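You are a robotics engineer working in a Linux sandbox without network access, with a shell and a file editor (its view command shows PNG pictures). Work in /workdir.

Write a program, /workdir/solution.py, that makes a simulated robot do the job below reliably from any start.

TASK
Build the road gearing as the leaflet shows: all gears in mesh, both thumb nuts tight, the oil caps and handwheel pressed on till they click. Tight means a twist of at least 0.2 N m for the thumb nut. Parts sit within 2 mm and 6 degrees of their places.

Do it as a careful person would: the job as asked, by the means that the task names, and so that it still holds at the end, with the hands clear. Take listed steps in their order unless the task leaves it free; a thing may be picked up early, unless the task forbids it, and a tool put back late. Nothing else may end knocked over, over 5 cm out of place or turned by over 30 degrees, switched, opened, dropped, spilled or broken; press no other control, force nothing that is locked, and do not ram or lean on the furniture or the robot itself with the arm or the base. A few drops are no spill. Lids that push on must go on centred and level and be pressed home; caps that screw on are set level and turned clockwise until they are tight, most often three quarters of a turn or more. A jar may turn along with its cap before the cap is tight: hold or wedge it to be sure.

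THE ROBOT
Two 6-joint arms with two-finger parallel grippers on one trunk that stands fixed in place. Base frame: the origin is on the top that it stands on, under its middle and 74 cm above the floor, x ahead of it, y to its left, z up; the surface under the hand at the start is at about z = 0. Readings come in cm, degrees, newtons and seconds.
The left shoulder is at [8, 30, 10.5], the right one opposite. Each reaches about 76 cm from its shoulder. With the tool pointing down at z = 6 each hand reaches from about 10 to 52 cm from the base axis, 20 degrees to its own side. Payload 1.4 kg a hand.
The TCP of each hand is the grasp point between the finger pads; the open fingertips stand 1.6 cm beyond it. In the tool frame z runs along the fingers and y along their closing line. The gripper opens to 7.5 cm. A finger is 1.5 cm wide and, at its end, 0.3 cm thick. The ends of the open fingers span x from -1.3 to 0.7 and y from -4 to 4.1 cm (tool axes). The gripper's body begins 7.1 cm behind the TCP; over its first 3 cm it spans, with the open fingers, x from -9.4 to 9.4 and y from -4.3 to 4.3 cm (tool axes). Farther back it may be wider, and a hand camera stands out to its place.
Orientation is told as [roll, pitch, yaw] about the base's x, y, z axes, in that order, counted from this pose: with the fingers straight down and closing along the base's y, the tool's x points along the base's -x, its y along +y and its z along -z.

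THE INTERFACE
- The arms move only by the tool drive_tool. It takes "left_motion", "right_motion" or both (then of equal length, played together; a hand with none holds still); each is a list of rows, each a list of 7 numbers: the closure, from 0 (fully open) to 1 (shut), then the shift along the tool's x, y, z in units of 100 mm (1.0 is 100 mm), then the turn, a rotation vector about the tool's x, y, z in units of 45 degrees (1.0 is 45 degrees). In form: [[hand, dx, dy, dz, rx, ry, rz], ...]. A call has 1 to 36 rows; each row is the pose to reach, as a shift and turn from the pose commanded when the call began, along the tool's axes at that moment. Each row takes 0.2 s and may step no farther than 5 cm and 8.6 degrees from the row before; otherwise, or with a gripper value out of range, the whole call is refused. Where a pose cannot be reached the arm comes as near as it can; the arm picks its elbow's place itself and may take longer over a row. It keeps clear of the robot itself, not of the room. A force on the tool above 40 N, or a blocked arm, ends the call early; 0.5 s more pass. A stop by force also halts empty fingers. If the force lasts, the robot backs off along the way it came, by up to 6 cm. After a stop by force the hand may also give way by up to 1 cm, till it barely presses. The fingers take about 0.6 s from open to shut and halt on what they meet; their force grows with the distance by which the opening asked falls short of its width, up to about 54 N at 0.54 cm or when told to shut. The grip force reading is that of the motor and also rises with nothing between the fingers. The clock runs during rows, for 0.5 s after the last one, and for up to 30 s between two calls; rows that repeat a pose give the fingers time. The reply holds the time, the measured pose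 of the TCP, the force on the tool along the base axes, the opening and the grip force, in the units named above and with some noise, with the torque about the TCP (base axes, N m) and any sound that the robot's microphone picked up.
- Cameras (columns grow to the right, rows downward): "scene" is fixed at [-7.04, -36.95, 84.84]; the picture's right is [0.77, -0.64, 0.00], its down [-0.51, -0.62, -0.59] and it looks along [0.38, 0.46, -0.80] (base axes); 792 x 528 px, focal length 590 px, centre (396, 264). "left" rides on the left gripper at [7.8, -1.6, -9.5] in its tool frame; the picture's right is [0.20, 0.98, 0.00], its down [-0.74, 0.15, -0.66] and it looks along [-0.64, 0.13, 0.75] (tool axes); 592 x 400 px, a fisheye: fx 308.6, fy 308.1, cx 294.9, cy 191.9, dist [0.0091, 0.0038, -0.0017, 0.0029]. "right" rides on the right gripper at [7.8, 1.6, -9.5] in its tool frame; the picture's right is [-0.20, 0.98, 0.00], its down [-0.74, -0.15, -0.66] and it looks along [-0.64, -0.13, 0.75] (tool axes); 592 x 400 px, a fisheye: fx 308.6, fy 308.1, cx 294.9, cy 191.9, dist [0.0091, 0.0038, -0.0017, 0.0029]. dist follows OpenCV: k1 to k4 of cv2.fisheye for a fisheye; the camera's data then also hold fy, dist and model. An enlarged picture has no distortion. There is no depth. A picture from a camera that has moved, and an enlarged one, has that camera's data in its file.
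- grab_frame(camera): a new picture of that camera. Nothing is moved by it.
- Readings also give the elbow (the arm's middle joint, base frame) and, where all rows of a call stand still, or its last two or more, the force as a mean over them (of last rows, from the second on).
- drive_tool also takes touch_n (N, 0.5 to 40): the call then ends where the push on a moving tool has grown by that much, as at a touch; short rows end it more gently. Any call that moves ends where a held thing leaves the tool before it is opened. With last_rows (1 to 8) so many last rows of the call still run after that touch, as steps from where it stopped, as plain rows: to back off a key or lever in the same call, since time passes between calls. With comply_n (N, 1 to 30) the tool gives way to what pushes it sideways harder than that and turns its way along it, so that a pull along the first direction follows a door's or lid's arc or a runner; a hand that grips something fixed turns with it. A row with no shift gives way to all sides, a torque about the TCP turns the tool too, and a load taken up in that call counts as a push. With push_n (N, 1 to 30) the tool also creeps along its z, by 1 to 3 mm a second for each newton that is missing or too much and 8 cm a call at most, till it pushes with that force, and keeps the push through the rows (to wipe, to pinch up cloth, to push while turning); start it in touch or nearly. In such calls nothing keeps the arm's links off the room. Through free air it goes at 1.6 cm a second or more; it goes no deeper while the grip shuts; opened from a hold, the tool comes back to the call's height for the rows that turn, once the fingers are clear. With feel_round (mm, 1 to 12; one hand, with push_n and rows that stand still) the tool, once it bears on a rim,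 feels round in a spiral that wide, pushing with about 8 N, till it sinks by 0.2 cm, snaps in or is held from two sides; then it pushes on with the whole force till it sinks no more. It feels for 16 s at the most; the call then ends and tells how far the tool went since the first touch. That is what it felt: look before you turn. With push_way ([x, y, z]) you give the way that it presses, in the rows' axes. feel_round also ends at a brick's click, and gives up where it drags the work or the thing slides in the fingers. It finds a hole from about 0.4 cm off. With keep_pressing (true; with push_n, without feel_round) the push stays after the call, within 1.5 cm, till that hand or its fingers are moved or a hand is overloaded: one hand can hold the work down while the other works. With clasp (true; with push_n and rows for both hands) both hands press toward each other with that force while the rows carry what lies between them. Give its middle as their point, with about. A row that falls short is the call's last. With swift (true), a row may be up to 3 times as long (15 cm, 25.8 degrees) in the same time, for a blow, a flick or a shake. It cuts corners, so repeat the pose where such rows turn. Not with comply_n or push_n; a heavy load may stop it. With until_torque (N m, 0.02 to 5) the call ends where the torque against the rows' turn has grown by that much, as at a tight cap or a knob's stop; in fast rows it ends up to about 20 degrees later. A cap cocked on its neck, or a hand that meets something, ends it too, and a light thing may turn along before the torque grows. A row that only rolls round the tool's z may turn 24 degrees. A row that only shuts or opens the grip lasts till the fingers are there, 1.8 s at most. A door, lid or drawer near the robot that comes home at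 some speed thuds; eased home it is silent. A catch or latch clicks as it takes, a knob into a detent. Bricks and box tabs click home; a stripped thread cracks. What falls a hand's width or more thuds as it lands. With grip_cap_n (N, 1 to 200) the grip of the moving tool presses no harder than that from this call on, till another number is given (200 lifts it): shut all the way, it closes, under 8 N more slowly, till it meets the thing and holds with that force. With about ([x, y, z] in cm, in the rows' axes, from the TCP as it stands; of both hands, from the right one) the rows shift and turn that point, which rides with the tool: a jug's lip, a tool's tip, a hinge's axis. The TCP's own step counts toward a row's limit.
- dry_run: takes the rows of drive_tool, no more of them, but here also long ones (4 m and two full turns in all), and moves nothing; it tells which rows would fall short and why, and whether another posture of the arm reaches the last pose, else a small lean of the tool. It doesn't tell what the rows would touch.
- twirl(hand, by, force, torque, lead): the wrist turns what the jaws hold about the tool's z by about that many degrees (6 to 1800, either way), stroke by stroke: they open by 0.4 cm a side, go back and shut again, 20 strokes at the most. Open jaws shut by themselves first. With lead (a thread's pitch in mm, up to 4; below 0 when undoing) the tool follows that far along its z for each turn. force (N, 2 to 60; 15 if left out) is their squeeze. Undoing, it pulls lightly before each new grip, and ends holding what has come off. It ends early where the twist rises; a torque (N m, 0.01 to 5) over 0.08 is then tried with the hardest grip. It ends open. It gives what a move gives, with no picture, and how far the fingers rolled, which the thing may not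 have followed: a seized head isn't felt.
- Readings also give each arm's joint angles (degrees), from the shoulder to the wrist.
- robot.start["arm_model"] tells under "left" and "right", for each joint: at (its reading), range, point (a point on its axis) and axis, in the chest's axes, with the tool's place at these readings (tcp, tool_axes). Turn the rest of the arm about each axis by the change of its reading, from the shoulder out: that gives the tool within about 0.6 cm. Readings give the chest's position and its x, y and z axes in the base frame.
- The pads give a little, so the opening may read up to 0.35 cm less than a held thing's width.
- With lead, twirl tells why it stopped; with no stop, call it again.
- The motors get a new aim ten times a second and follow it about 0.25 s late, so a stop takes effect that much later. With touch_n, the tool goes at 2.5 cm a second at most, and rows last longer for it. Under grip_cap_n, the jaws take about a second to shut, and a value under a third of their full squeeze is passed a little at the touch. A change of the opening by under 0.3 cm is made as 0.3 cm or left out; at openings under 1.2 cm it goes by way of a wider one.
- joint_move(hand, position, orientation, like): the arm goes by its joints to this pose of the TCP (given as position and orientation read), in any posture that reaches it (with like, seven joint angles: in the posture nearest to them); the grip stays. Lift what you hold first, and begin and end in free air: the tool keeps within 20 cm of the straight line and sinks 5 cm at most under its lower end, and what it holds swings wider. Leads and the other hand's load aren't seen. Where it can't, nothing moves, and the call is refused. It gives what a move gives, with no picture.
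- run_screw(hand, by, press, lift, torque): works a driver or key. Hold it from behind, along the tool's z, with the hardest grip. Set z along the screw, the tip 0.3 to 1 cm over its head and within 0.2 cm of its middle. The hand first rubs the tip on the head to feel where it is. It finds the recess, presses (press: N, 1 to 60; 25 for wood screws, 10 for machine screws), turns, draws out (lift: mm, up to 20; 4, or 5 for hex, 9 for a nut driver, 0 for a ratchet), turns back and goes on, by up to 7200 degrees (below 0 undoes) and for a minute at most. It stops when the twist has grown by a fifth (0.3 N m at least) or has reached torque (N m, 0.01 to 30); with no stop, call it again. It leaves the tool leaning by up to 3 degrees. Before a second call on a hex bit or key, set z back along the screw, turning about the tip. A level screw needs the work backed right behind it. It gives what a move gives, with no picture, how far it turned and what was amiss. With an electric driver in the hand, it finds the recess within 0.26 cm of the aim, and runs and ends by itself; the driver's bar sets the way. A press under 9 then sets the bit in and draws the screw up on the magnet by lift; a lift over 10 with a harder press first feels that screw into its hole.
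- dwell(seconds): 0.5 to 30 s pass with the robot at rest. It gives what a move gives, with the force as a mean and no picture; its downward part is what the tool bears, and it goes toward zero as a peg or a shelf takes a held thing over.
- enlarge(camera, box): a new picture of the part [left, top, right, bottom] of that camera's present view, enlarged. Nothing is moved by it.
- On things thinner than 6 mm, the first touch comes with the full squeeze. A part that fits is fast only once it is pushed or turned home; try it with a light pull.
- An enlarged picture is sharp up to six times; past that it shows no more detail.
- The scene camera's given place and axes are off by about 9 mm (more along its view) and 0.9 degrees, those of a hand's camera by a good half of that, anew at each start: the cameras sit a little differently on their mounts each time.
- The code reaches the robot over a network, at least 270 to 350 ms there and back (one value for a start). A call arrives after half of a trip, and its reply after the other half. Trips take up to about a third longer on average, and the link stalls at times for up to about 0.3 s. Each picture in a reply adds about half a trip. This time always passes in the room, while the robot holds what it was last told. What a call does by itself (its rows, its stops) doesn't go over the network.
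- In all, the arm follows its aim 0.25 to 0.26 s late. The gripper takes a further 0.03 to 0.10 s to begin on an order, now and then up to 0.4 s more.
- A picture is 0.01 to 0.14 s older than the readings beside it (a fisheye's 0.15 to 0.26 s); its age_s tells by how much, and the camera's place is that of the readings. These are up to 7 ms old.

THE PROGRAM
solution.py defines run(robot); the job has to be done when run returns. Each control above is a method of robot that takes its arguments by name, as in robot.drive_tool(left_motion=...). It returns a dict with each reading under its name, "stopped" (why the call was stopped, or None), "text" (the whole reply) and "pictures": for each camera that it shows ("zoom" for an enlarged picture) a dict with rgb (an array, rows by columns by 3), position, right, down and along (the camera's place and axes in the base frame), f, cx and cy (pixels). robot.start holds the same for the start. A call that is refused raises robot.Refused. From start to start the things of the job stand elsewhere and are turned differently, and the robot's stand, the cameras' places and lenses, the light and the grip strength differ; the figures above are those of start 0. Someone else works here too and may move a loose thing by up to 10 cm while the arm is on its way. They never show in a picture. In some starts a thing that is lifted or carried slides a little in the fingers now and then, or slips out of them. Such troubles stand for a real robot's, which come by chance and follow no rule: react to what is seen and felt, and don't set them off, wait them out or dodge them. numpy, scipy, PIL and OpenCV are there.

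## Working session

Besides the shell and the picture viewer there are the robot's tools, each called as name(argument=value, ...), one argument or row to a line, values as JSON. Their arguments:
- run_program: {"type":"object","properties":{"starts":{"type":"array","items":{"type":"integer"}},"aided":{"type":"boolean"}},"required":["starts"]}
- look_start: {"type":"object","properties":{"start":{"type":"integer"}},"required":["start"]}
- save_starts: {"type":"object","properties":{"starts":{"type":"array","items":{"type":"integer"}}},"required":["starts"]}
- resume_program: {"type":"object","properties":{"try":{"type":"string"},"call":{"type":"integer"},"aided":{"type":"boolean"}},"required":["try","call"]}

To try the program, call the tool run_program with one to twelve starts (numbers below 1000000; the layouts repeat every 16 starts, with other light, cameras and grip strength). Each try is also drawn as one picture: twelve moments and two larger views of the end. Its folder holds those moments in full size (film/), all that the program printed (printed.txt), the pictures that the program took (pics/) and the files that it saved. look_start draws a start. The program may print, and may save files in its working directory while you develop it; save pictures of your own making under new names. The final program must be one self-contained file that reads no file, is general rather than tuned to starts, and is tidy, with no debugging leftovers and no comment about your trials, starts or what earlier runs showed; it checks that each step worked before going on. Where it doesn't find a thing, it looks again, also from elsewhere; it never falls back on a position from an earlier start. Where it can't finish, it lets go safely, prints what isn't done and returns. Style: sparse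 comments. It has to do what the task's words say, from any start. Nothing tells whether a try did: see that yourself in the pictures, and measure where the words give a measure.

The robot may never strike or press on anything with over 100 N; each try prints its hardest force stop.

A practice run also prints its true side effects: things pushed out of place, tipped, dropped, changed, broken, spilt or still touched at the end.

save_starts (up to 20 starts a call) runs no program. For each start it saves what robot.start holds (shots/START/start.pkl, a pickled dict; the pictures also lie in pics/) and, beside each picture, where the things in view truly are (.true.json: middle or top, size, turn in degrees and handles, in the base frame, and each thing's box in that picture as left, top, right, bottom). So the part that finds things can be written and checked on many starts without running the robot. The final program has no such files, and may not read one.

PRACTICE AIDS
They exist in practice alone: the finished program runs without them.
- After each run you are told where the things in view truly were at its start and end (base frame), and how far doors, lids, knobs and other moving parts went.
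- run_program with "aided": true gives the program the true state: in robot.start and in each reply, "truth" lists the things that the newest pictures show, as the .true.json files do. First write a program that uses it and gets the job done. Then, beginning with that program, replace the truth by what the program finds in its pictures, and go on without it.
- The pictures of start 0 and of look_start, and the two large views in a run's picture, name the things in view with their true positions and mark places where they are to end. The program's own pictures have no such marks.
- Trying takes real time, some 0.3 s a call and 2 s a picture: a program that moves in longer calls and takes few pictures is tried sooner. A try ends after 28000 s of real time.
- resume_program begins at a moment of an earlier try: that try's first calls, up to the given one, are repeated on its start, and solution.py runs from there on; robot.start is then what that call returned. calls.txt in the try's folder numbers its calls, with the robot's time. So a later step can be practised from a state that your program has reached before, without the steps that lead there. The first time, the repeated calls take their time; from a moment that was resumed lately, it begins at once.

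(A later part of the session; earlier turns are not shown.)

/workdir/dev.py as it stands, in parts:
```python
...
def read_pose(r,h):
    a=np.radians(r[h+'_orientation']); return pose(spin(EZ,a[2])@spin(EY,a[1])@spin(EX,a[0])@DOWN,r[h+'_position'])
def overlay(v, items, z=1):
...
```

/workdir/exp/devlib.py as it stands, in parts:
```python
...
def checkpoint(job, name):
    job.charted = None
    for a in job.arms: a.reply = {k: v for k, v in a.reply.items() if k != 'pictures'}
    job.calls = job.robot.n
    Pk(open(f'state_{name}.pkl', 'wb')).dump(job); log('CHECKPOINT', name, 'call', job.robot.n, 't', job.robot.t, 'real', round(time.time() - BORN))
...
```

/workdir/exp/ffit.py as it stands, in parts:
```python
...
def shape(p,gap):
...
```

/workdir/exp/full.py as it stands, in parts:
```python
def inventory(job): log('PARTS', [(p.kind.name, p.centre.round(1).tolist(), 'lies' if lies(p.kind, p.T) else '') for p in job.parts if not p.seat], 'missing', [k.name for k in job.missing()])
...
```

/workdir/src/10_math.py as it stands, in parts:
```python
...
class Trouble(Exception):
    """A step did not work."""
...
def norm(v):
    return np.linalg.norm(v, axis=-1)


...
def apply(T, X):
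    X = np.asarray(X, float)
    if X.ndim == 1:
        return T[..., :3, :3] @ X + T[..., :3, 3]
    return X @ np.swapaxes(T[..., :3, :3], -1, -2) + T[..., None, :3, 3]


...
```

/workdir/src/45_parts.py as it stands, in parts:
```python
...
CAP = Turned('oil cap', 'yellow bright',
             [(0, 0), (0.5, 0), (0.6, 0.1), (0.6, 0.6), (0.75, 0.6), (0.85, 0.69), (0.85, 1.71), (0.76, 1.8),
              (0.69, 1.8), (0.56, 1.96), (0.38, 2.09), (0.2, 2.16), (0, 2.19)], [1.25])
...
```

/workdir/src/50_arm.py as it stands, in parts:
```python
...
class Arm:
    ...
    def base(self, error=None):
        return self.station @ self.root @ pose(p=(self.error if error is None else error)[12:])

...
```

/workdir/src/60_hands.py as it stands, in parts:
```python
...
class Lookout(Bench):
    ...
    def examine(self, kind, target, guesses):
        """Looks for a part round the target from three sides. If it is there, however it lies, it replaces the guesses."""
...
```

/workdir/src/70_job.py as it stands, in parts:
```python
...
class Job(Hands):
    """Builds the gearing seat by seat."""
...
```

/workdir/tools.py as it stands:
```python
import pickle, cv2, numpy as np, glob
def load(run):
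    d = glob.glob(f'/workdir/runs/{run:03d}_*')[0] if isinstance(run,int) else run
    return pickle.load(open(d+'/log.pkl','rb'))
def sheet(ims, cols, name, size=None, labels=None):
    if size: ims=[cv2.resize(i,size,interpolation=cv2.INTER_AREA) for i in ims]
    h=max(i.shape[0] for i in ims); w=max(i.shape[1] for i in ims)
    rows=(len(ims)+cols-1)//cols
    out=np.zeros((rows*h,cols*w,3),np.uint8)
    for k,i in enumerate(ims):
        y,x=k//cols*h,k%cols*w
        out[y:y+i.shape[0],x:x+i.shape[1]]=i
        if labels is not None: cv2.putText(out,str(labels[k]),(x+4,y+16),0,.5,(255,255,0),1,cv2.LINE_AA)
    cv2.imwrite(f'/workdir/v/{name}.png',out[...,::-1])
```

```bash
cd /workdir && cat src/57_chart.py; grep -h "PARTS" runs/044_start260/log.txt | cut -c1-900
```

```text
# ---------------------------------------------------------------- charts of the table

def ramp(x, level, width):
    return np.clip((x - level) / width + 0.5, 0, 1)


def swell(mask, cells):
    size = 2 * int(round(abs(cells))) + 1
    shape = cv2.getStructuringElement(cv2.MORPH_ELLIPSE, (size, size))
    return (cv2.dilate if cells > 0 else cv2.erode)(np.uint8(mask), shape) > 0


class Chart:
    """A picture laid out on the level plane through middle."""

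    def __init__(self, view, middle, half, step):
        marks = np.arange(-int(half / step), int(half / step) + 1) * step
        self.view, self.middle, self.step, self.n = view, np.array(middle, float), step, len(marks)
        self.P = self.middle + np.stack([*np.meshgrid(marks, marks), np.zeros((self.n, self.n))], -1)
        uv, blur = view.project(self.P), 0.35 * step * view.scale(self.middle)
        self.seen = view.shows(uv) & (apply(inv(view.T), self.P)[..., 2] > 1)
        self.rgb = view.sample(uv, cv2.GaussianBlur(view.img, (0, 0), max(blur, 0.4)))
        self.shows = {}

    def sort_colours(self, plain):
        """Tells the materials by their colour against the table's, which most of the plain cells show."""
        c = np.log(self.rgb + 10) @ np.float32([[1 / 3, 1, 0], [1 / 3, -1, 1], [1 / 3, 0, -1]])
        plain = plain & self.seen if (plain & self.seen).sum() > 50 else np.ones_like(plain)
        base = usual = np.median(c[plain], 0)
        for width in (0.25, 0.15):
            weight = np.float32(plain & (norm((c - base) * [0.5, 1.5, 1.5]) < width))[..., None]
            small = cv2.resize(np.dstack([c * weight, weight]), None, fx=0.25, fy=0.25, interpolation=cv2.INTER_AREA)
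            sums = cv2.resize(cv2.GaussianBlur(small, (0, 0), 1.5 / self.step), (self.n, self.n))
            base = (sums[..., :3] + 0.01 * usual) / (sums[..., 3:] + 0.01)
        light, a, b = np.moveaxis(c - base, -1, 0)
        red, green = ramp(a - 0.6 * b, 0.28, 0.1), ramp(-a, 0.25, 0.06) * ramp(-b, -0.25, 0.1)
        bright = np.maximum(ramp(light, 0.7, 0.15), ramp(self.rgb[..., :2].min(-1), 238, 14) * ramp(light, 0.3, 0.1))
        self.shows = dict(red=red, green=green, yellow=ramp(b, 0.15, 0.08) * (1 - red), bright=bright * (1 - green),
                          gold=ramp(b + 0.25 * light, 0.3, 0.08) * ramp(light, -0.2, 0.2),
                          grey=ramp(-0.8 * a - 0.6 * b, 0.11, 0.05) * (1 - green),
                          wood=ramp(light, 0.15, 0.08) * ramp(-np.hypot(a, b), -0.13, 0.05),
                          bare=ramp(-np.hypot(a, b), -0.1, 0.05) * ramp(-np.abs(light + 0.05), -0.25, 0.15))

    def blobs(self, colours):
        """The points of each patch of a part's size that shows these colours."""
        odd = self.seen & (sum(self.shows[c] for c in colours) > 0.5)
        count, labels = cv2.connectedComponents(np.uint8(swell(swell(odd, -1), 2)))
        return [X for X in (self.P[(labels == k) & odd] for k in range(1, count)) if 0.8 < len(X) * self.step ** 2 < 150]

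    def behind(self, X):
        """The columns and rows of the cells that are in line with the points X."""
        eye = self.view.T[:3, 3]
        X = eye + (X - eye) * (self.middle[2] - eye[2]) / np.minimum(X[..., 2:] - eye[2], -2.0)
        return (X - self.P[0, 0])[..., :2] / self.step

    def stamp(self, solid, grow=0.0):
        """The cells that a solid hides."""
        mask = np.zeros((self.n, self.n), np.uint8)
        for X in solid.corners():
            cv2.fillConvexPoly(mask, cv2.convexHull(np.clip(4 * self.behind(X), -3e4, 3e4).round().astype(np.int32)), 1, shift=2)
        return swell(mask, grow / self.step)

    def scan(self, layers, turns):
        """Slides layers of (solid, evidence) over the chart in each of the turns. Gives the best area of evidence and its pose."""
        best = -np.inf, None
        for T in shifted(turns, self.middle * [1, 1, 0]):
            total = sum(cv2.filter2D(np.float32(evidence * self.seen), -1, np.float32(self.stamp(solid.at(T))),
                                     borderType=cv2.BORDER_CONSTANT)
                        for solid, evidence in layers) * self.step ** 2
            if total.max() > best[0]:
                best = total.max(), shifted(T, self.P.reshape(-1, 3)[total.argmax()] - self.middle)
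        return best


def yaws(step, last=180, first=0):
    return pose(spin(EZ, np.arange(first, last, step) * DEG))


PARTS [('stub axle', [9.0, -29.6, 3.6], ''), ('stub axle', [9.0, -25.4, 3.6], ''), ('stub axle', [9.0, -21.2, 3.7], ''), ('pillar', [3.0, -28.9, 4.6], ''), ('pillar', [3.0, -21.9, 4.6], ''), ('bearing bridge', [10.9, -0.0, 1.7], 'lies'), ('thumb nut', [-12.3, -1.0, 0.7], ''), ('tall spacer', [-1.9, -17.9, 1.0], ''), ('oil cap', [8.4, -16.5, 0.9], 'lies'), ('short spacer', [16.5, 12.0, 0.5], ''), ('double gear', [-13.7, 17.0, 1.5], ''), ('thumb nut', [-10.3, -21.5, 0.7], ''), ('final drive gear', [18.8, 20.0, 1.1], ''), ('oil cap', [20.3, -17.9, 0.9], 'lies'), ('oil cap', [-12.2, -29.0, 0.9], 'lies'), ('handwheel', [14.6, -25.1, 2.9], ''), ('double gear', [8.1, 23.2, 1.3], ''), ('oil cap', [27.2, -20.6, 1.2], 'lies'), ('tall spacer', [28.4, -39.9, 1.0], 'lies'), ('short spacer', [-19.1, 1.8, 1.0], 'lies'), ('pinion shaft', [22.1, -36.5, 4.0], '')] missing []
```

```bash
cd /workdir && sed -n 130,150p src/58_bench.py; grep -n "def unseen" -A10 src/60_hands.py; grep -n "def explore_at" -A14 src/60_hands.py; grep -n "def stand_over" -A32 src/60_hands.py; sed -n 100,124p src/58_bench.py; grep -n "def cover" -A10 src/30_view.py; grep -n "robot_solid\|stand_solid" src/*.py | cut -c1-170
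```

```text
    def scene_view(self, X=None, margin=0.0):
        """The scene camera's picture, or an enlarged one of the points X."""
        if X is None:
            view = View(self.robot.grab_frame(camera='scene')['pictures']['scene'])
        else:
            uv, size = self.scene.project(X), np.array([self.scene.w, self.scene.h])
            pad = margin * self.scene.scale(np.mean(X, 0))
            box = [*np.clip(uv.min(0) - pad, 0, size - 30), *np.clip(uv.max(0) + pad, 30, size)]
            view = View(self.robot.enlarge(camera='scene', box=[int(b) for b in box])['pictures']['zoom'])
        if self.scene is not None:
            view.T = self.scene.T
            view.hidden = view.cover(self.robot_solid(), 0.8 * view.scale(0 * EZ))
        return view

    def find_station(self):
        """Finds the bed, and by it where the robot and the scene camera stand in the world. False if too little of it shows."""
        self.scene = self.scene_view()
        self.scene.T, self.scene.hidden[:] = self.scene.read, 0
        rough = find_bed(self.scene, [30, 0], 45, yaws(5))
        if rough is None:
            return False
155:    def unseen(self):
156-        """The cells where the table has still not been seen bare."""
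157-        known = self.furniture + self.things() + sum(map(stand_solid, self.arms), Solid([]))
158-        return swell(~self.bare & (known.distance(self.cells + 0.2 * EZ, 1.0) > 0.3), -2) & self.in_range(self.cells)
159-
160-    def blind_spots(self, near=None):
161-        """One by one, the unseen places that may hide most."""
162-        P = self.cells
163-        weight = np.exp(-(norm(P) / 35) ** 2 if near is None else -norm(P - near) / 12)
164-        for _ in range(14):
165-            unseen = self.unseen() * weight
142:    def explore_at(self, target):
143-        """Explores the table round the target with a hand's camera."""
144-        def masked(view):
145-            if view is not None:
146-                limbs = Solid(arm_solid(arm).slabs[:2])
147-                view.hidden = view.cover(limbs + arm_solid(self.other(arm)) + sum(map(stand_solid, self.arms), Solid([])), 4)
148-                return arm.shade(view)
149-        with contextlib.suppress(Trouble):
150-            arm = self.stand_over(target, 25)
151-            view = masked(arm.picture())
152-            note('explore', view)
153-            self.explore(view, lambda X, margin: masked(arm.zoom(X.mean(0), norm(X - X.mean(0)).max() + margin)))
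154-
155-    def unseen(self):
156-        """The cells where the table has still not been seen bare."""
120:    def stand_over(self, target, distance, shun=()):
121-        """Brings a hand's camera to look down on the target; with shun, aslant and from elsewhere than these places."""
122-        A = grid(around(24), np.arange(-45, 46, 15) * DEG, np.arange(-30, 31, 15) * DEG, [1, 1.35])
123-        R, options = spin(EZ, A[:, 0]) @ spin(EY, A[:, 1]) @ spin(EX, A[:, 2]) @ DOWN, []
124-        for arm in self.arms:
125-            poses = pose(R, target) @ pose(p=-apply(arm.mount(), distance * A[:, 3:] * unit([0, -0.3, 1])))
126-            eye, Q = apply(poses, arm.mount()[:3, 3]), arm.inverse(poses)
127-            cost = reach_costs(arm, poses, self.solid().widened(1.0), np.full(len(R), FULL_GAP), (0.0, -1.0)) + 2 * A[:, 3]
128-            cost += 8 * (1 - unit(eye - target)[:, 2]) + 0.4 * np.abs(Q - arm.q).max(1) + 0.5 * (arm is not self.active())
129-            for place in shun:
130-                cost += 5 * (norm(eye - place) < 0.5 * distance) + 4 * (unit(eye - target)[:, 2] > 0.96) / len(shun)
131-            options += [(cost[k], arm, Q[k]) for k in np.argsort(cost)[:4] if cost[k] < np.inf]
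132-        for _, arm, q in sorted(options, key=lambda o: o[0]):
133-            with contextlib.suppress(Trouble):
134-                arm.opening = FULL_GAP
135-                self.go(arm, q)
136-                return arm
137-        raise Trouble('no hand can look there')
138-
139-    def active(self):
140-        return max(self.arms, key=lambda arm: np.abs(arm.q - self.stance(arm)).max())
141-
142-    def explore_at(self, target):
143-        """Explores the table round the target with a hand's camera."""
144-        def masked(view):
145-            if view is not None:
146-                limbs = Solid(arm_solid(arm).slabs[:2])
147-                view.hidden = view.cover(limbs + arm_solid(self.other(arm)) + sum(map(stand_solid, self.arms), Solid([])), 4)
148-                return arm.shade(view)
149-        with contextlib.suppress(Trouble):
150-            arm = self.stand_over(target, 25)
151-            view = masked(arm.picture())
152-            note('explore', view)
    def robot_solid(self):
        return sum((arm_solid(a) + stand_solid(a) for a in self.arms), Solid([]))

    def blocker(self, view, part=None):
        """The function that tells which world points would hide a part from a view."""
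        solid, arm = self.ground(part), view.arm
        if arm is None:
            return lambda X: solid.distance(X, 0.05) < -0.05
        tool = view.T @ inv(arm.mount())
        if arm.load not in (None, part):
            solid += arm.load.kind.solid.at(tool @ arm.hold)
        return lambda X: (solid.distance(X, 0.05) < -0.05) | in_fingers(apply(inv(tool), X), arm.gap, 0.05)

    def missing(self):
        """The kinds of which too few are known. One of two look-alikes stands in for the other."""
        spare = {kind: sum(p.kind is kind for p in self.parts) - n for kind, n in KIT.items()}
        return [kind for kind, n in spare.items() if n < 0 and n + max(spare.get(RIVAL.get(kind), 0), 0) < 0]

    def surplus(self):
        """The loose parts of kinds of which there seem to be too many."""
        return [p for p in self.parts if not (p.seat or p.moves) and sum(q.kind is p.kind for q in self.parts) > KIT[p.kind]]

    def was_refuted(self, kind, T):
        return any(p.kind is kind and lies(kind, p.T) == lies(kind, T) and norm(p.centre - apply(T, kind.middle)) < 1.5
                   for p in self.refuted)
57:    def cover(self, solid, grow=0):
58-        """The mask of the pixels that a solid covers."""
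59-        mask = np.zeros((self.h, self.w), np.uint8)
60-        for X in solid.corners():
61-            self.paint(mask, X, grow)
62-        return mask
63-
64-    def tensor(self, sigma):
65-        """Colour edge strength and direction as a doubled-angle vector."""
66-        sigma = 0.7 * 1.4 ** round(np.log(max(sigma, 0.7) / 0.7) / np.log(1.4))
67-        if sigma not in self.tensors:
src/55_plan.py:120:def stand_solid(arm):
src/58_bench.py:100:    def robot_solid(self):
src/58_bench.py:101:        return sum((arm_solid(a) + stand_solid(a) for a in self.arms), Solid([]))
src/58_bench.py:141:            view.hidden = view.cover(self.robot_solid(), 0.8 * view.scale(0 * EZ))
src/60_hands.py:147:                view.hidden = view.cover(limbs + arm_solid(self.other(arm)) + sum(map(stand_solid, self.arms), Solid([])), 4)
src/60_hands.py:157:        known = self.furniture + self.things() + sum(map(stand_solid, self.arms), Solid([]))
src/60_hands.py:509:        return self.furniture + self.things(part) + sum(map(stand_solid, self.arms), self.fence)
src/60_hands.py:848:            if (room(giver, given[None], solid + stand_solid(taker), giver.gap, True)[0] > 3
```

```bash
cd /workdir && cat > exp/j4.py <<'EOF'
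# which of the program's pictures show the missed cap?
import glob,json,numpy as np,cv2
from dev import *
X=np.array([13.3,-29.6,0.9]); out=[]
for f in sorted(glob.glob('/workdir/runs/054_start324/pics/*.json'),key=lambda f:int(f.split('/')[-1].split('_')[0])):
    c=json.load(open(f))
    if 'position' not in c: continue
    d=X-c['position']; z=d@c['along']
    if z<3: continue
    x,y=d@c['right'],d@c['down']
    if 'dist' in c: r=np.hypot(x,y); s=np.arctan2(r,z)/r
    else: s=1/z
    u,v=c['cx']+c['f']*x*s,c['cy']+c['f']*y*s; im=cv2.imread(f[:-5]+'.png')
    if im is None or not(0<u<im.shape[1] and 0<v<im.shape[0]): continue
    out.append((f.split('/')[-1][:-5],int(norm(d)),c['f']/norm(d),im,u,v))
print(len(out),[(o[0],o[1]) for o in out if o[1]<45 or 'zoom' in o[0]][-40:])
pick=[o for o in out if o[1]<45 or 'zoom' in o[0]][-12:]+[o for o in out if 'scene' in o[0]][-3:]; tiles=[]
for n,d,s,im,u,v in pick:
    k=18/s; t=cv2.warpAffine(im,np.float32([[k,0,130-k*u],[0,k,130-k*v]]),(260,260),flags=cv2.INTER_CUBIC); cv2.putText(t,f'{n} {d}',(3,14),0,.5,(0,255,255)); tiles.append(t)
tiles+=[0*tiles[0]]*(-len(tiles)%5); cv2.imwrite('/workdir/v/a.png',np.vstack([np.hstack(tiles[i:i+5]) for i in range(0,len(tiles),5)]))
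EOF
timeout 200 ./py exp/j4.py
```

```text
115 [('886_right', 38), ('893_right', 38), ('902_right', 38), ('930_right', 18), ('931_zoom', 18), ('933_right', 17), ('934_zoom', 17), ('937_left', 23), ('938_zoom', 23), ('952_left', 34), ('959_right', 27), ('966_left', 42), ('979_right', 36), ('985_right', 37), ('990_right', 31), ('996_right', 31), ('999_right', 33), ('1002_right', 35), ('1005_right', 23), ('1008_right', 22), ('1011_right', 23), ('1080_left', 31), ('1090_right', 25), ('1102_right', 28), ('1108_right', 30), ('1114_right', 26), ('1127_right', 40), ('1140_right', 31), ('1157_right', 32), ('1160_right', 24), ('1177_right', 26), ('1198_right', 24), ('1201_right', 21), ('1204_right', 27), ('1205_zoom', 27), ('1219_right', 31), ('1223_right', 40), ('1228_left', 22), ('1236_right', 28), ('1241_right', 40)]
```

View /workdir/v/a.png

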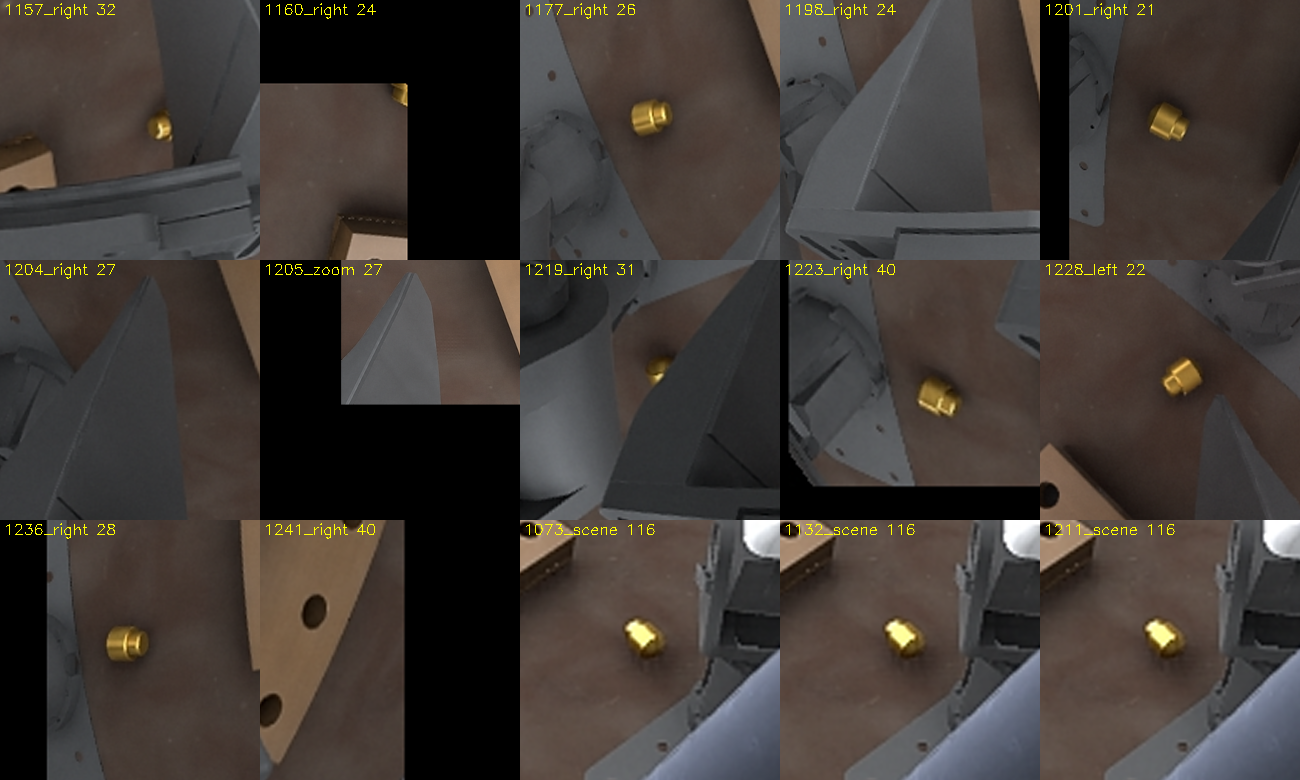

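save_starts(
  starts=[324],
)

```text
shots/324: start.pkl, pics/000_scene.true.json, pics/000_right.true.json, pics/000_left.true.json
```

```bash
cd /workdir && ./py - <<'EOF'
import cv2,numpy as np,glob
fs=sorted(glob.glob('/workdir/runs/054_start324/pics/*.png'),key=lambda f:int(f.split('/')[-1].split('_')[0]))
fs=[f for f in fs if 895<int(f.split('/')[-1].split('_')[0])<975]
tiles=[]
for f in fs[:30]:
    t=cv2.resize(cv2.imread(f),(260,176)); cv2.putText(t,f.split('/')[-1][:-4],(3,14),0,.5,(0,255,255)); tiles.append(t)
tiles+=[0*tiles[0]]*(-len(tiles)%6); cv2.imwrite('/workdir/v/a.png',np.vstack([np.hstack(tiles[i:i+6]) for i in range(0,len(tiles),6)]))
EOF
grep -n "def corners" -A16 src/25_solid.py; grep -n "def forget" -A14 src/*.py | cut -c1-170; sed -n '/^class Hunt/,/def rough/p' src/59_stray.py | head -70
```

```text
29:    def corners(self):
30-        for T, (x, y, z, r) in zip(self.T, self.size):
31-            n = ring(around(12) + 0.26)
32-            rim = np.sign(n) * [x - r, y - r, 0] + 1.03 * r * n
33-            yield apply(T, np.concatenate([rim - z * EZ, rim + z * EZ]))
34-
35-    def distance(self, X, far=6.0):
36-        """Signed distance of the points X, up to far."""
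37-        P = np.asarray(X, np.float32).reshape(-1, 3).T.copy()
38-        out = np.full(P.shape[1], far, np.float32)
39-        reach = (np.abs(self.T[:, :3, :3]) @ self.size[:, :3, None])[..., 0] + far
40-        low, high = self.T[:, :3, 3] - reach, self.T[:, :3, 3] + reach
41-        for k in np.flatnonzero((low < P.max(1, initial=-1e6)).all(1) & (high > P.min(1, initial=1e6)).all(1)):
42-            near = np.flatnonzero((P[2] < high[k, 2]) & (P[1] > low[k, 1]) & (P[1] < high[k, 1])
43-                                  & (P[0] > low[k, 0]) & (P[0] < high[k, 0]))
44-            T, (x, y, z, r) = self.T[k].astype(np.float32), self.size[k].astype(np.float32)
45-            a, b, c = np.abs(T[:3, :3].T @ (P[:, near] - T[:3, 3:]))
src/60_hands.py:299:    def forget(self, part):
src/60_hands.py-300-        self.parts.remove(part)
src/60_hands.py-301-        self.last_seen[part.kind], self.lost = part.centre * [1, 1, 0], part.kind
src/60_hands.py-302-
src/60_hands.py-303-    def inspect(self, part):
src/60_hands.py-304-        """Looks at a loose part from above, where it shows how it lies."""
src/60_hands.py-305-        if part.tumbled:
src/60_hands.py-306-            if not self.examine(part.kind, part.centre, [part]):
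src/60_hands.py-307-                self.forget(part)
src/60_hands.py-308-            return
src/60_hands.py-309-        arm = self.stand_over(part.centre, 24 if part.kind is BRIDGE else 16)
src/60_hands.py-310-        view = self.recheck(arm, part, True)
src/60_hands.py-311-        if part.kind.extent > 3:
src/60_hands.py-312-            part.T = touch_down(part.kind, part.T, view.T[:3, 3] - part.centre, self.ground(part))
src/60_hands.py-313-
class Hunt:
    """The search for a part, however it lies, in several views of a place. Homes are its poses in holes and on pins."""

    def __init__(self, bench, views, kind, target, reach, homes=()):
        self.kind, self.target, self.reach, self.ground = kind, target, reach, bench.ground()
        self.homes = [T for T in homes if np.abs(T[:2, 3] - target[:2]).max() < reach
                      and all(p.kind is not kind or norm(p.centre - apply(T, kind.middle)) > 1 for p in bench.parts)]
        self.others = [p.centre for p in bench.parts if p.kind is kind or max(p.kind.extent, kind.extent) < 2]
        self.leeway = 0.45 + 0.012 * max(norm(target) - 20, 0)
        self.clues = [Clue(bench, view, kind, target, reach) for view in views]

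    def oddness(self, poses):
        """How unlikely poses are, as the part would sink into the ground, float over it or topple."""
        X = apply(poses, self.kind.skin[1:])
        gaps = self.ground.distance(X, 2.0)
        propped = ((gaps < 0.45) & (X[..., 2] - X[..., 2].min(-1, keepdims=True) > gaps + 0.5)).any(-1)
        propped |= X[..., 2].min(-1) > PLATE[2] + 0.5
        toppling = np.where(propped, 0.3, 1) * np.minimum(np.abs(unrest(self.kind, poses)) / (20 * DEG), 1)
        rare = np.abs(poses[..., 2, 2]) > 0.5 if self.kind is CAP else (poses[..., 2, 2] < -0.5) & bool(self.kind.wheels)
        centres = apply(poses, self.kind.middle)
        taken = np.any([self.ground.distance(centres) < -0.3] + [norm(centres - P) < 0.95 for P in self.others], 0)
        odd = np.maximum(np.abs(gaps.min(-1) - 0.1) - self.leeway, 0) + 0.15 * toppling + 0.08 * rare + taken
        from_homes = [norm(apply(poses - T, self.kind.skin)).mean(-1) - 0.5 for T in self.homes]
        # An axle in its hole mirrors the wood, and so shows less than other parts.
        return np.min([odd] + [np.maximum(off, 0) - 0.12 * (self.kind is AXLE) for off in from_homes], 0)

    def rough_poses(self):
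```

View /workdir/v/a.png

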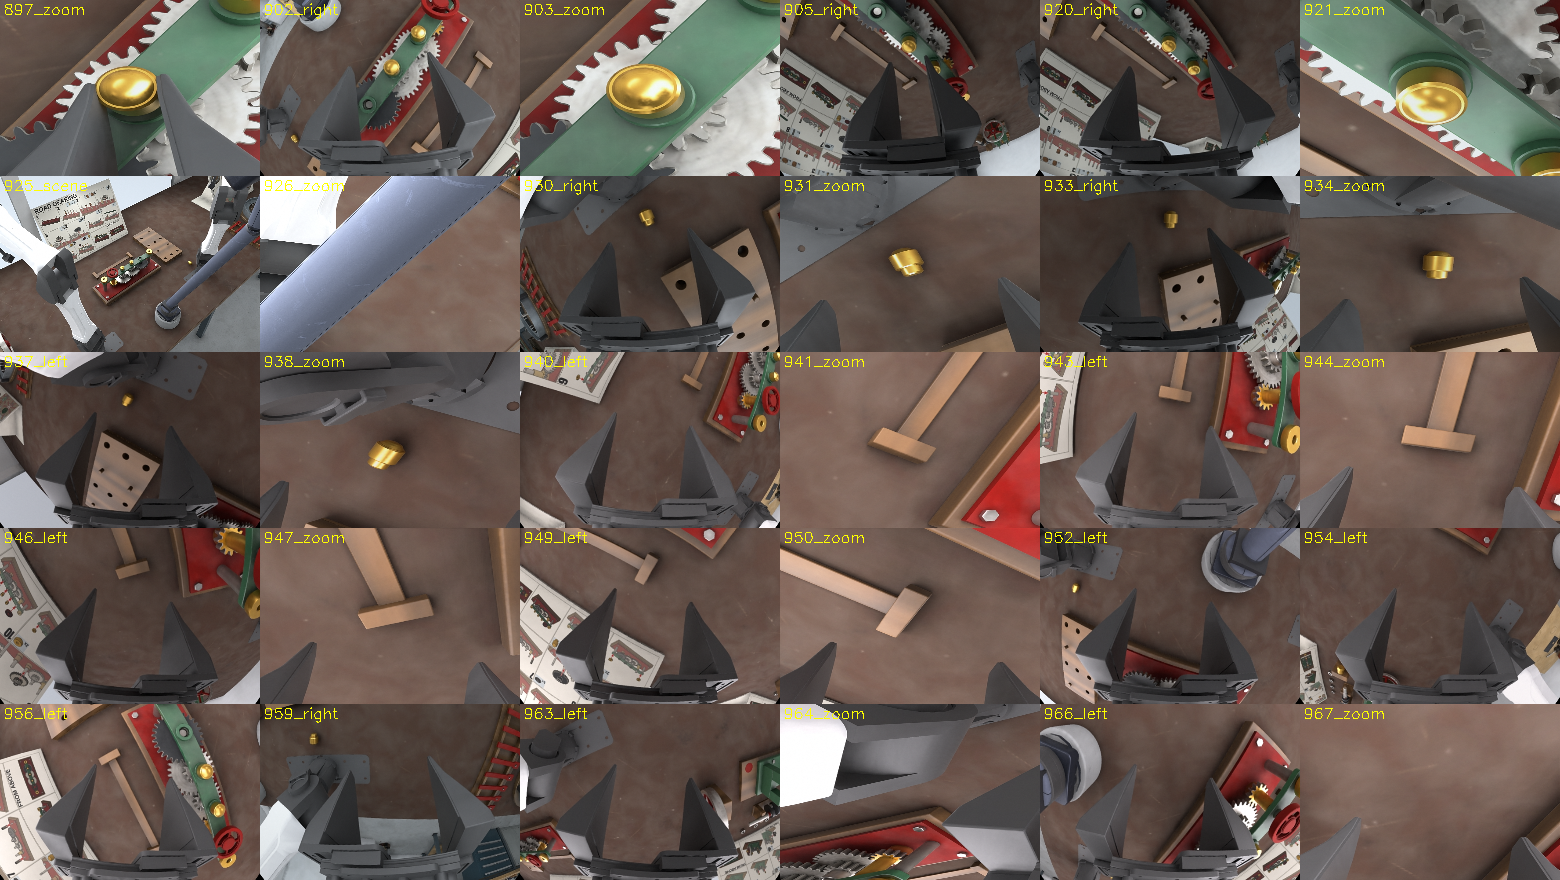

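```bash
cd /workdir && cat > exp/j5.py <<'EOF'
def _probe(self, seat):
    checkpoint(self, 0); inventory(self)
    spot = apply(self.arms[0].station, [13.3, -29.6, 0.9]); near = [p for p in self.parts if norm(p.centre - spot) < 4]
    log('NEAR', spot, [(p.kind.name, p.centre) for p in near], 'roots', [a.base()[:3, 3] for a in self.arms])
    log('RESULT', self.examine(CAP, near[0].centre if near else spot, near))
    raise Trouble('probe only')
Job.complete = _probe
LIMIT[0] = 900
EOF
./mk exp/full.py exp/j5.py; grep -n "RIVAL =" src/*.py; sed -n '/^class Clue/,/^class Hunt/p' src/59_stray.py; sed -n '/def rough_poses/,$p' src/59_stray.py | grep -v "^$" | sed -n '/def polished/,$p'
```

```text
src/45_parts.py:169:RIVAL = {SHORT: TALL, TALL: SHORT, DOUBLE: FINAL, FINAL: DOUBLE}
class Clue:
    """What one view tells of where a part of some kind is."""

    def __init__(self, bench, view, kind, target, reach):
        self.view, self.kind, self.blocked = view, kind, bench.blocker(view)
        self.chart = chart = bench.chart(view, target, reach + kind.extent + 3, 0.1)
        colour = np.max([chart.shows[c] * (0.4 if c == 'bright' else 1) for c in kind.colours], 0)
        alike = sum((p.kind.solid.at(p.T) for p in bench.parts if set(p.kind.colours) & set(kind.colours)), bench.marks)
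        colour = np.where(chart.stamp(alike, 0.2), 0.5 * colour, colour)
        self.colour = np.float32(np.where(view.shows(view.project(chart.P)), colour, 0.3))
        self.usual = {k: np.mean([len(outline_of(k, view)(T).X) for T in shifted(all_postures(kind, 8), target)]) + 1
                      for k in (kind, kind.blurred)}

    def colour_at(self, X, blur=0.0):
        colour = cv2.GaussianBlur(self.colour, (0, 0), blur / self.chart.step) if blur else self.colour
        return self.view.sample(self.chart.behind(X), colour)

    def merits(self, kind, poses, blur, blocked=None):
        """Scores similar poses by the edges that they explain, and by the part's colour inside them against that round them."""
        T = poses[len(poses) // 2]
        c = outline_of(kind, self.view, blocked)(T)
        if len(c.X) < 8:
            return np.zeros(len(poses))
        some = np.argsort(scatter(len(c.X))[:, 0])[:60 if len(poses) > 1 else None]
        X, D = c.X[some], c.D[some]
        edges = edge_scores(self.view, poses, Contour(X, D), blur * self.view.scale(T[:3, 3]))
        ray = unit(X - apply(inv(T), self.view.T[:3, 3]))
        beside = X + np.array([-1, 1])[:, None, None] * max(1.5 * blur, 0.2) * unit(np.cross(D, ray))
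        sight_lines = beside[:, :, None] + np.linspace(-2, 2, 17)[:, None] * kind.radius * ray[:, None]
        covered = (kind.solid.distance(sight_lines, 0.1) < 0.05).any(2)
        weight = np.where(covered, 1 / max(covered.sum(), 1), -1 / max((~covered).sum(), 1))
        return ((edges - 0.15) * (len(c.X) / self.usual[kind]) ** 0.7
                + 0.6 * self.colour_at(apply(poses, beside.reshape(-1, 3))) @ weight.ravel())


class Hunt:
    def polished(self, T, at_rest=False):
        """The pose near T that matches all clues best, with its merit."""
        kind = self.kind
        for size in (0.45, 0.3, 0.2, 0.13):
            d = scatter(201)[:, :6] * size * np.append([1, 1, 1], 1 / kind.levers)
            poses = T @ pose(p=kind.middle) @ twist(d) @ pose(p=-kind.middle)
            poses = come_to_rest(kind, poses) if at_rest else poses
            blur = max(0.5 * size, 0.2 * bool(kind.wheels))
            merits = np.mean([clue.merits(kind.blurred, poses, blur, clue.blocked) for clue in self.clues], 0) - self.oddness(poses)
            T = poses[merits.argmax()]
        return merits.max(), T
    def fitted(self, merit, T):
        """Fits the part to all views in turn, as each may be a little off in where it was taken from."""
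        kind, doubt, merits = self.kind, np.array([0.3, 0.3, 0.3, 0.15, 0.15, 0.15]), []
        for clue in self.clues * 2:
            fit = locate(clue.view, kind, T, [0.45, 0.45, 0.2, 0, 0, 0], doubt, clue.blocked, effort=600)
            T, doubt = fit.T, np.maximum(0.7 * doubt, [0.15, 0.15, 0.1, 0.05, 0.05, 0.05])
            # A flat part's rim fits either side up; what tells them apart is edges that aren't there.
            sound = (1.5 * np.clip(fit.score + fit.support - 1.1, 0, 0.4) if kind in (DOUBLE, FINAL)
                     else (fit.support - 0.6) * (kind is BRIDGE))
            merits.append(clue.merits(kind, T[None], 0.04, clue.blocked)[0] + sound)
        return np.mean(merits[len(self.clues):]) - self.oddness(T) + 0.5 * merit, T
    def findings(self, hints=()):
        """Poses with their merits, the best first; hints are poses to try besides."""
        kind, rough = self.kind, self.rough_bars() if self.kind is BRIDGE else self.rough_poses()
        found = distinct(kind, map(self.polished, rough + self.homes), 0.5, 20 * DEG, 6)
        found += [self.polished(T, True) for T in [T for T in rough if abs(T[2, 2]) < 0.25 and abs(unrest(kind, T)) < 15 * DEG][:3]]
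        found += [self.polished(S) for _, T in found[:1 if kind is BRIDGE else 2] for S in overturned(kind, T)]
        found += [(self.polished(T)[0], T) for T in hints]
        return sorted(itertools.starmap(self.fitted, found), key=lambda f: -f[0])
    def settled(self, T):
        """The pose made exact where the part is at home or rests on a level top. With it, whether it is."""
        kind = self.kind
        for home in self.homes:
            if np.abs(T[2, 2] * home[2, 2]) > 0.98 and norm(apply(T - home, kind.middle)) < 0.6:
                return home, True
        for level in (0.0, 1.2, 2.0, PLATE[2]):
            R = on_level(kind, T, level)
            borne = self.ground.distance(apply(R, kind.skin), 1.0).min() < 0.15
            near = norm(apply(R - T, kind.skin)).mean() < (0.3 if level else self.leeway + 0.1)
            if borne and near and abs(unrest(kind, T)) < 12 * DEG:
                return R, True
        return shifted(T, max(-apply(T, kind.skin)[:, 2].min(), 0) * EZ), False
```

run_program(
  starts=[324],
)

```text
start 324: the program ran to its end; ended at 287 s after 132 calls; force stops 0; side effects: none; picture: runs/056_start324/film.png
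truly, at the start (base frame, cm): stub axle middle [34.5, -21.8, 3.7], turned -90.0 degrees; stub axle middle [34.5, -26.0, 3.7], turned -90.0 degrees; stub axle middle [34.5, -30.2, 3.7], turned -90.0 degrees; pinion shaft middle [48.5, -37.0, 4.1], turned 177.0 degrees; short spacer middle [42.1, 11.5, 0.5], turned 158.0 degrees; tall spacer middle [23.6, -18.5, 1.0], turned -4.0 degrees; double gear middle [11.8, 16.5, 1.6], turned 51.0 degrees; double gear middle [33.7, 22.7, 1.6], turned 109.0 degrees; final drive gear middle [44.4, 19.5, 1.1], turned -100.0 degrees; bearing bridge middle [36.5, -0.6, 1.9], turned -90.0 degrees; pillar middle [28.5, -22.5, 4.6], turned -90.0 degrees; pillar middle [28.5, -29.5, 4.6], turned -90.0 degrees; thumb nut middle [13.2, -1.5, 0.7], turned -68.0 degrees; thumb nut middle [15.1, -22.1, 0.7], turned -16.0 degrees; oil cap middle [34.0, -17.1, 0.9], turned 3.0 degrees; oil cap middle [13.3, -29.6, 0.9], turned -10.0 degrees
truly, at the end (base frame, cm): stub axle middle [34.5, -21.8, 3.7], turned -90.0 degrees; stub axle middle [34.5, -26.0, 3.7], turned -90.0 degrees; stub axle middle [34.5, -30.2, 3.7], turned -90.0 degrees; pinion shaft middle [48.5, -37.0, 4.1], turned 177.0 degrees; tall spacer middle [23.6, -18.5, 1.0], turned -4.0 degrees; double gear middle [11.8, 16.5, 1.6], turned 51.0 degrees; double gear middle [33.7, 22.7, 1.6], turned 109.0 degrees; bearing bridge middle [36.5, -0.6, 1.9], turned -90.0 degrees; pillar middle [28.5, -22.5, 4.6], turned -90.0 degrees; pillar middle [28.5, -29.5, 4.6], turned -90.0 degrees; thumb nut middle [13.2, -1.5, 0.7], turned -68.0 degrees; thumb nut middle [15.1, -22.1, 0.7], turned -16.0 degrees; oil cap middle [34.0, -17.1, 0.9], turned 3.0 degrees; oil cap middle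 [13.3, -29.6, 0.9], turned -10.0 degrees; oil cap middle [46.0, -18.6, 0.8], turned 99.0 degrees; handwheel middle [40.2, -25.8, 2.9], turned -78.0 degrees
Stopped, as probe only. Not done: pinion shaft, stub axle, stub axle, stub axle, short spacer, tall spacer, double gear, double gear, final drive gear, pillar, pillar, bearing bridge, thumb nut, thumb nut, handwheel, oil cap, oil cap, oil cap
```

```bash
cd /workdir && cp bak/final_t.py solution.py; grep -E "PARTS|NEAR|RESULT|EXAMINE|found" runs/056_start324/log.txt | cut -c1-1100; tail -14 runs/056_start324/log.txt | cut -c1-160; grep -n "def examine" -A24 src/60_hands.py | grep -E "note|log"; grep -n "def note" -A14 exp/devlib.py | cut -c1-260
```

```text
  found bearing bridge [11.88, -0.65, 0.44] 1.06
  found None [12.25, -0.88, 0.0] 0.55
  found thumb nut [-12.28, -0.99, 0.71] 1.17
  found None [-11.62, -1.62, 0.0] 0.55
  found tall spacer [-1.89, -17.93, 1.0] 1.05
  found None [-1.12, -19.0, 0.0] 0.55
  found oil cap [8.44, -16.52, 0.86] 0.93
  found None [9.25, -17.12, 0.0] 0.55
  found double gear [-13.65, 16.96, 1.54] 1.0
  found None [-13.25, 16.75, 0.0] 0.55
  found thumb nut [-10.34, -21.53, 0.71] 1.18
  found None [-9.75, -22.38, 0.0] 0.55
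  found oil cap [20.36, -17.93, 0.86] 0.92
  found None [21.38, -18.62, 0.0] 0.55
  found handwheel [14.61, -25.12, 2.91] 1.07
  found None [16.62, -27.88, 0.0] 0.55
  found None [26.25, -39.5, 0.0] 0.55
  found None [-22.0, -46.12, 0.0] 0.55
  found None [30.88, -44.38, 0.0] 0.55
  found None [13.5, -28.12, 0.0] 0.55
  found None [26.12, -39.5, 0.0] 0.55
  found None [-22.0, -46.12, 0.0] 0.55
  found None [30.88, -44.38, 0.0] 0.55
  found short spacer [16.32, 12.1, 0.44] 1.01
  found None [16.5, 12.0, 0.0] 0.55
  found double gear [7.97, 23.31, 1.41] 1.03
  found None [8.0, 23.5, 0.0] 0.55
  found final drive gear [18.62, 20.11, 0.96] 0.99
  found None [18.88, 20.12, 0.0] 0.55
  found None [4.88, -21.25, 0.0] 0.55
  found None [-0.25, -22.38, 0.0] 0.55
  found None [9.25, -22.62, 0.0] 0.55
  found None [4.62, -26.75, 0.0] 0.55
  found None [17.12, -22.0, 0.0] 0.55
  found oil cap [-12.52, -29.41, 0.87] 0.83
  found None [-12.25, -30.0, 0.0] 0.55
  found None [19.25, 35.5, 0.0] 0.55
  found None [14.62, -36.25, 0.0] 0.55
  found None [16.62, -36.5, 0.0] 0.55
  found None [-16.75, -45.12, 0.0] 0.55
  found None [-10.62, 53.62, 0.0] 0.55
  found None [16.75, -44.38, 0.0] 0.55
  found None [-24.38, -43.38, 0.0] 0.55
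  found None [25.25, -36.75, 0.0] 0.55
  found None [29.25, -39.25, 0.0] 0.55
  found None [35.0, 28.0, 0.0] 0.55
  found None [14.5, 28.25, 0.0] 0.55
  found pinion shaft [22.79, -36.9, 3.98] 1.01
  found None [22.88, -36.88, 0.0] 0.55
PARTS [('stub axle', [9.0, -29.6, 3.6], ''), ('stub axle', [9.0, -25.4, 3.6], ''), ('stub axle', [9.0, -21.2, 3.6], ''), ('pillar', [3.0, -28.9, 4.6], ''), ('pillar', [3.0, -21.9, 4.6], ''), ('bearing bridge', [10.9, -0.0, 1.6], 'lies'), ('thumb nut', [-12.3, -1.0, 0.7], ''), ('tall spacer', [-1.9, -17.9, 1.0], ''), ('oil cap', [8.4, -16.5, 0.9], 'lies'), ('double gear', [-13.7, 17.0, 1.5], ''), ('thumb nut', [-10.3, -21.5, 0.7], ''), ('oil cap', [20.4, -17.9, 0.9], 'lies'), ('handwheel', [14.6, -25.1, 2.9], ''), ('short spacer', [16.3, 12.1, 0.4], ''), ('double gear', [8.0, 23.3, 1.4], ''), ('final drive gear', [18.6, 20.1, 1.0], ''), ('oil cap', [-12.5, -29.4, 0.9], 'lies'), ('pinion shaft', [22.8, -36.9, 4.0], '')] missing []
NEAR [-12.86, -28.46, 0.9] [('oil cap', array([-12.5176588 , -29.40652752,   0.86530387]))] roots [array([-19.53956019,  30.33320946,  10.50526588]), array([-19.99137192, -29.41200823,   9.97550966])]
EXAMINE oil cap [-12.52, -29.41, 0.87] found 0.92 [-12.19, -28.98, 0.85] tilt 90.0 True
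RESULT True
   #131 hunt
   #132 hunt
EXAMINE oil cap [-12.52, -29.41, 0.87] found 0.92 [-12.19, -28.98, 0.85] tilt 90.0 True
RESULT True
FAILED Traceback (most recent call last):
  File "solution.py", line 3100, in build
    self.complete(seat)
    ~~~~~~~~~~~~~^^^^^^
  File "solution.py", line 3208, in _probe
    raise Trouble('probe only')
<run_path>.Trouble: probe only

CHECKPOINT end call 132 t 286.4 real 204
END NOT DONE t 286.4 calls 132
234-        [note('hunt', view, kind, Fit(T, None, 0, 0, merit)) for view in views]
238-            log('EXAMINE', kind.name, target, 'nothing', merit)
242-        log('EXAMINE', kind.name, target, 'found', merit, apply(T, kind.middle), 'tilt', np.arccos(T[2, 2].clip(-1, 1)) / DEG, level)
18:def note(tag, v, kind=None, fit=None):
19-    if tag in ('identify',): return
20-    job = JOB[0]; arm = v.arm; d = dict(tag=tag, f=v.f, c=v.c, k=v.k, T=v.T, read=v.read, q=getattr(v, 'q', None), kind=kind and kind.name, fit=fit and fit.T, score=fit and fit.score, call=job and job.robot.n)
21-    same = next((e for e in LOG[-8:] if e.get('id') == id(v) and e['sum'] == float(v.img[::9, ::9].sum())), None)
22-    d.update(id=id(v), sum=float(v.img[::9, ::9].sum()), rgb=same['rgb'] if same else cv2.imencode('.jpg', v.img.astype(np.uint8), [1, 95, cv2.IMWRITE_JPEG_SAMPLING_FACTOR, cv2.IMWRITE_JPEG_SAMPLING_FACTOR_444])[1])
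23-    if arm: d.update(h=arm.name, gap=arm.gap, tool=arm.T, mount=arm.mount(), lens=arm.lens, hold=arm.hold, load=arm.load and arm.load.kind.name)
24-    if job: d.update(parts=[(p.kind.name, p.T, bool(p.seat)) for p in job.parts])
25-    LOG.append(d)
26-    if tag != 'guess': log('   #%d' % (len(LOG) - 1), tag)
27-def save():
28-    pickle.dump(LOG, open('log.pkl', 'wb'))
29-class Counted:
30-    def __init__(self, robot, n=0): guard(); self.r, self.n, self.start, self.Refused, self.t, self.last = robot, n, robot.start, robot.Refused, 0, None
31-    def __getattr__(self, name):
32-        f = getattr(self.r, name)
```

```bash
cd /workdir && sed -i 's/^print(len(out).*/print([(o[0],o[1]) for o in out if "zoom" in o[0] and abs(o[4]\/o[3].shape[1]-.5)<.3 and abs(o[5]\/o[3].shape[0]-.5)<.3]); print([o[0] for o in out if "scene" in o[0]])/' exp/j4.py && timeout 100 ./py exp/j4.py; for r in 054 056; do ls runs/${r}_start324/pics | grep png | sort -n | head -100 | sed 's/.png//;s/_zoom/z/;s/_scene/S/;s/_left/L/;s/_right/R/' | tr '\n' ' '; echo; echo; done; grep -n "def recheck" -A34 src/60_hands.py | grep -vE 'note\(|log\(' | cut -d- -f2-
```

```text
[('115_zoom', 31), ('931_zoom', 18), ('934_zoom', 17), ('938_zoom', 23)]
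['000_scene', '006_scene', '008_scene', '009_scene', '070_scene', '091_scene', '925_scene', '1073_scene', '1132_scene', '1211_scene']
000L 000R 000S 006S 007z 008S 009S 010z 015L 018L 020L 024L 028L 031L 033L 037R 040R 044R 047R 049R 052R 055R 057R 060R 062R 065R 070S 071z 072z 073z 074z 076z 077z 078z 079z 080z 081z 082z 084z 085z 091S 092z 093z 094z 095z 100R 101z 102z 103z 106R 107z 108z 109z 110z 114L 115z 116z 119L 120z 122L 124L 128R 129z 130z 131z 133R 136R 139L 143R 144z 146R 150L 151z 152z 156z 166R 167z 174R 176z 182R 183z 185z 197R 198z 205R 207z 213R 214z 217z 227R 228z 231R 239R 242R 244z 249R 250z 253z 260R 261z 

000L 000R 000S 006S 007z 008S 009S 010z 015L 018L 020L 024L 028L 031L 033L 037R 040R 042R 046R 049R 051R 054R 056R 061S 062z 063z 064z 065z 067z 068z 069z 070z 071z 072z 073z 075z 081S 082z 083z 084z 085z 090L 091z 092z 093z 096L 097z 098z 099z 100z 101z 102z 106R 107z 111L 112z 113z 114z 115z 118L 119z 120z 122L 125L 127L 130L 133R 134z 135z 138R 139z 141R 142z 145R 146z 149R 150z 152R 153z 157L 158z 

271:    def recheck(self, arm, part, unsure=False):
        """Measures a loose part from close by; one that isn't there is forgotten."""
        view = self.close_view(arm, part.kind, part.T, 2.5)
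        kinds = [part.kind] + [RIVAL[k] for k in [part.kind] if k in RIVAL and not part.sure]
        blocked = self.blocker(view, part)
        fits = [self.fit_loose(view, kind, part.T, (1.0, 0.35), blocked, unsure) for kind in kinds]
        best = int(np.argmax([fit.score - 0.03 * k for k, fit in enumerate(fits)]))
        kind, fit = kinds[best], fits[best]
        if kind is not BRIDGE and (part.tumbled or fit.score < 0.45):
            aslant = self.fit_tumbled(view, kind, part.T, blocked)
            if aslant.score > (fit.score - 0.05 if part.tumbled else max(fit.score + 0.12, 0.45)):
                fit, part.tumbled = aslant, part.tumbled or angle_between(aslant.T[:3, 2], part.T[:3, 2]) > 4 * DEG
        T = fit.T
        if fit.score < (0.3 if self.was_refuted(kind, T) else kind.likely):
            self.refuted.append(Part(part.kind, part.T))
            self.forget(part)
            raise Trouble(f'the {kind.name} is not where it was')
        if not is_long(kind, T) and not part.tumbled:
            # The part rests at a known height, so it is the hand that is too high or low.
            slip = (part.T - T)[2, 3] * EZ
            T = shifted(T, slip)
            arm.seen_at(view, shifted(view.T, slip))
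        part.kind, part.T, part.sure = kind, T, part.sure or not part.tumbled
        return view

    def forget(self, part):
        self.parts.remove(part)
        self.last_seen[part.kind], self.lost = part.centre * [1, 1, 0], part.kind

    def inspect(self, part):
        """Looks at a loose part from above, where it shows how it lies."""
        if part.tumbled:
```

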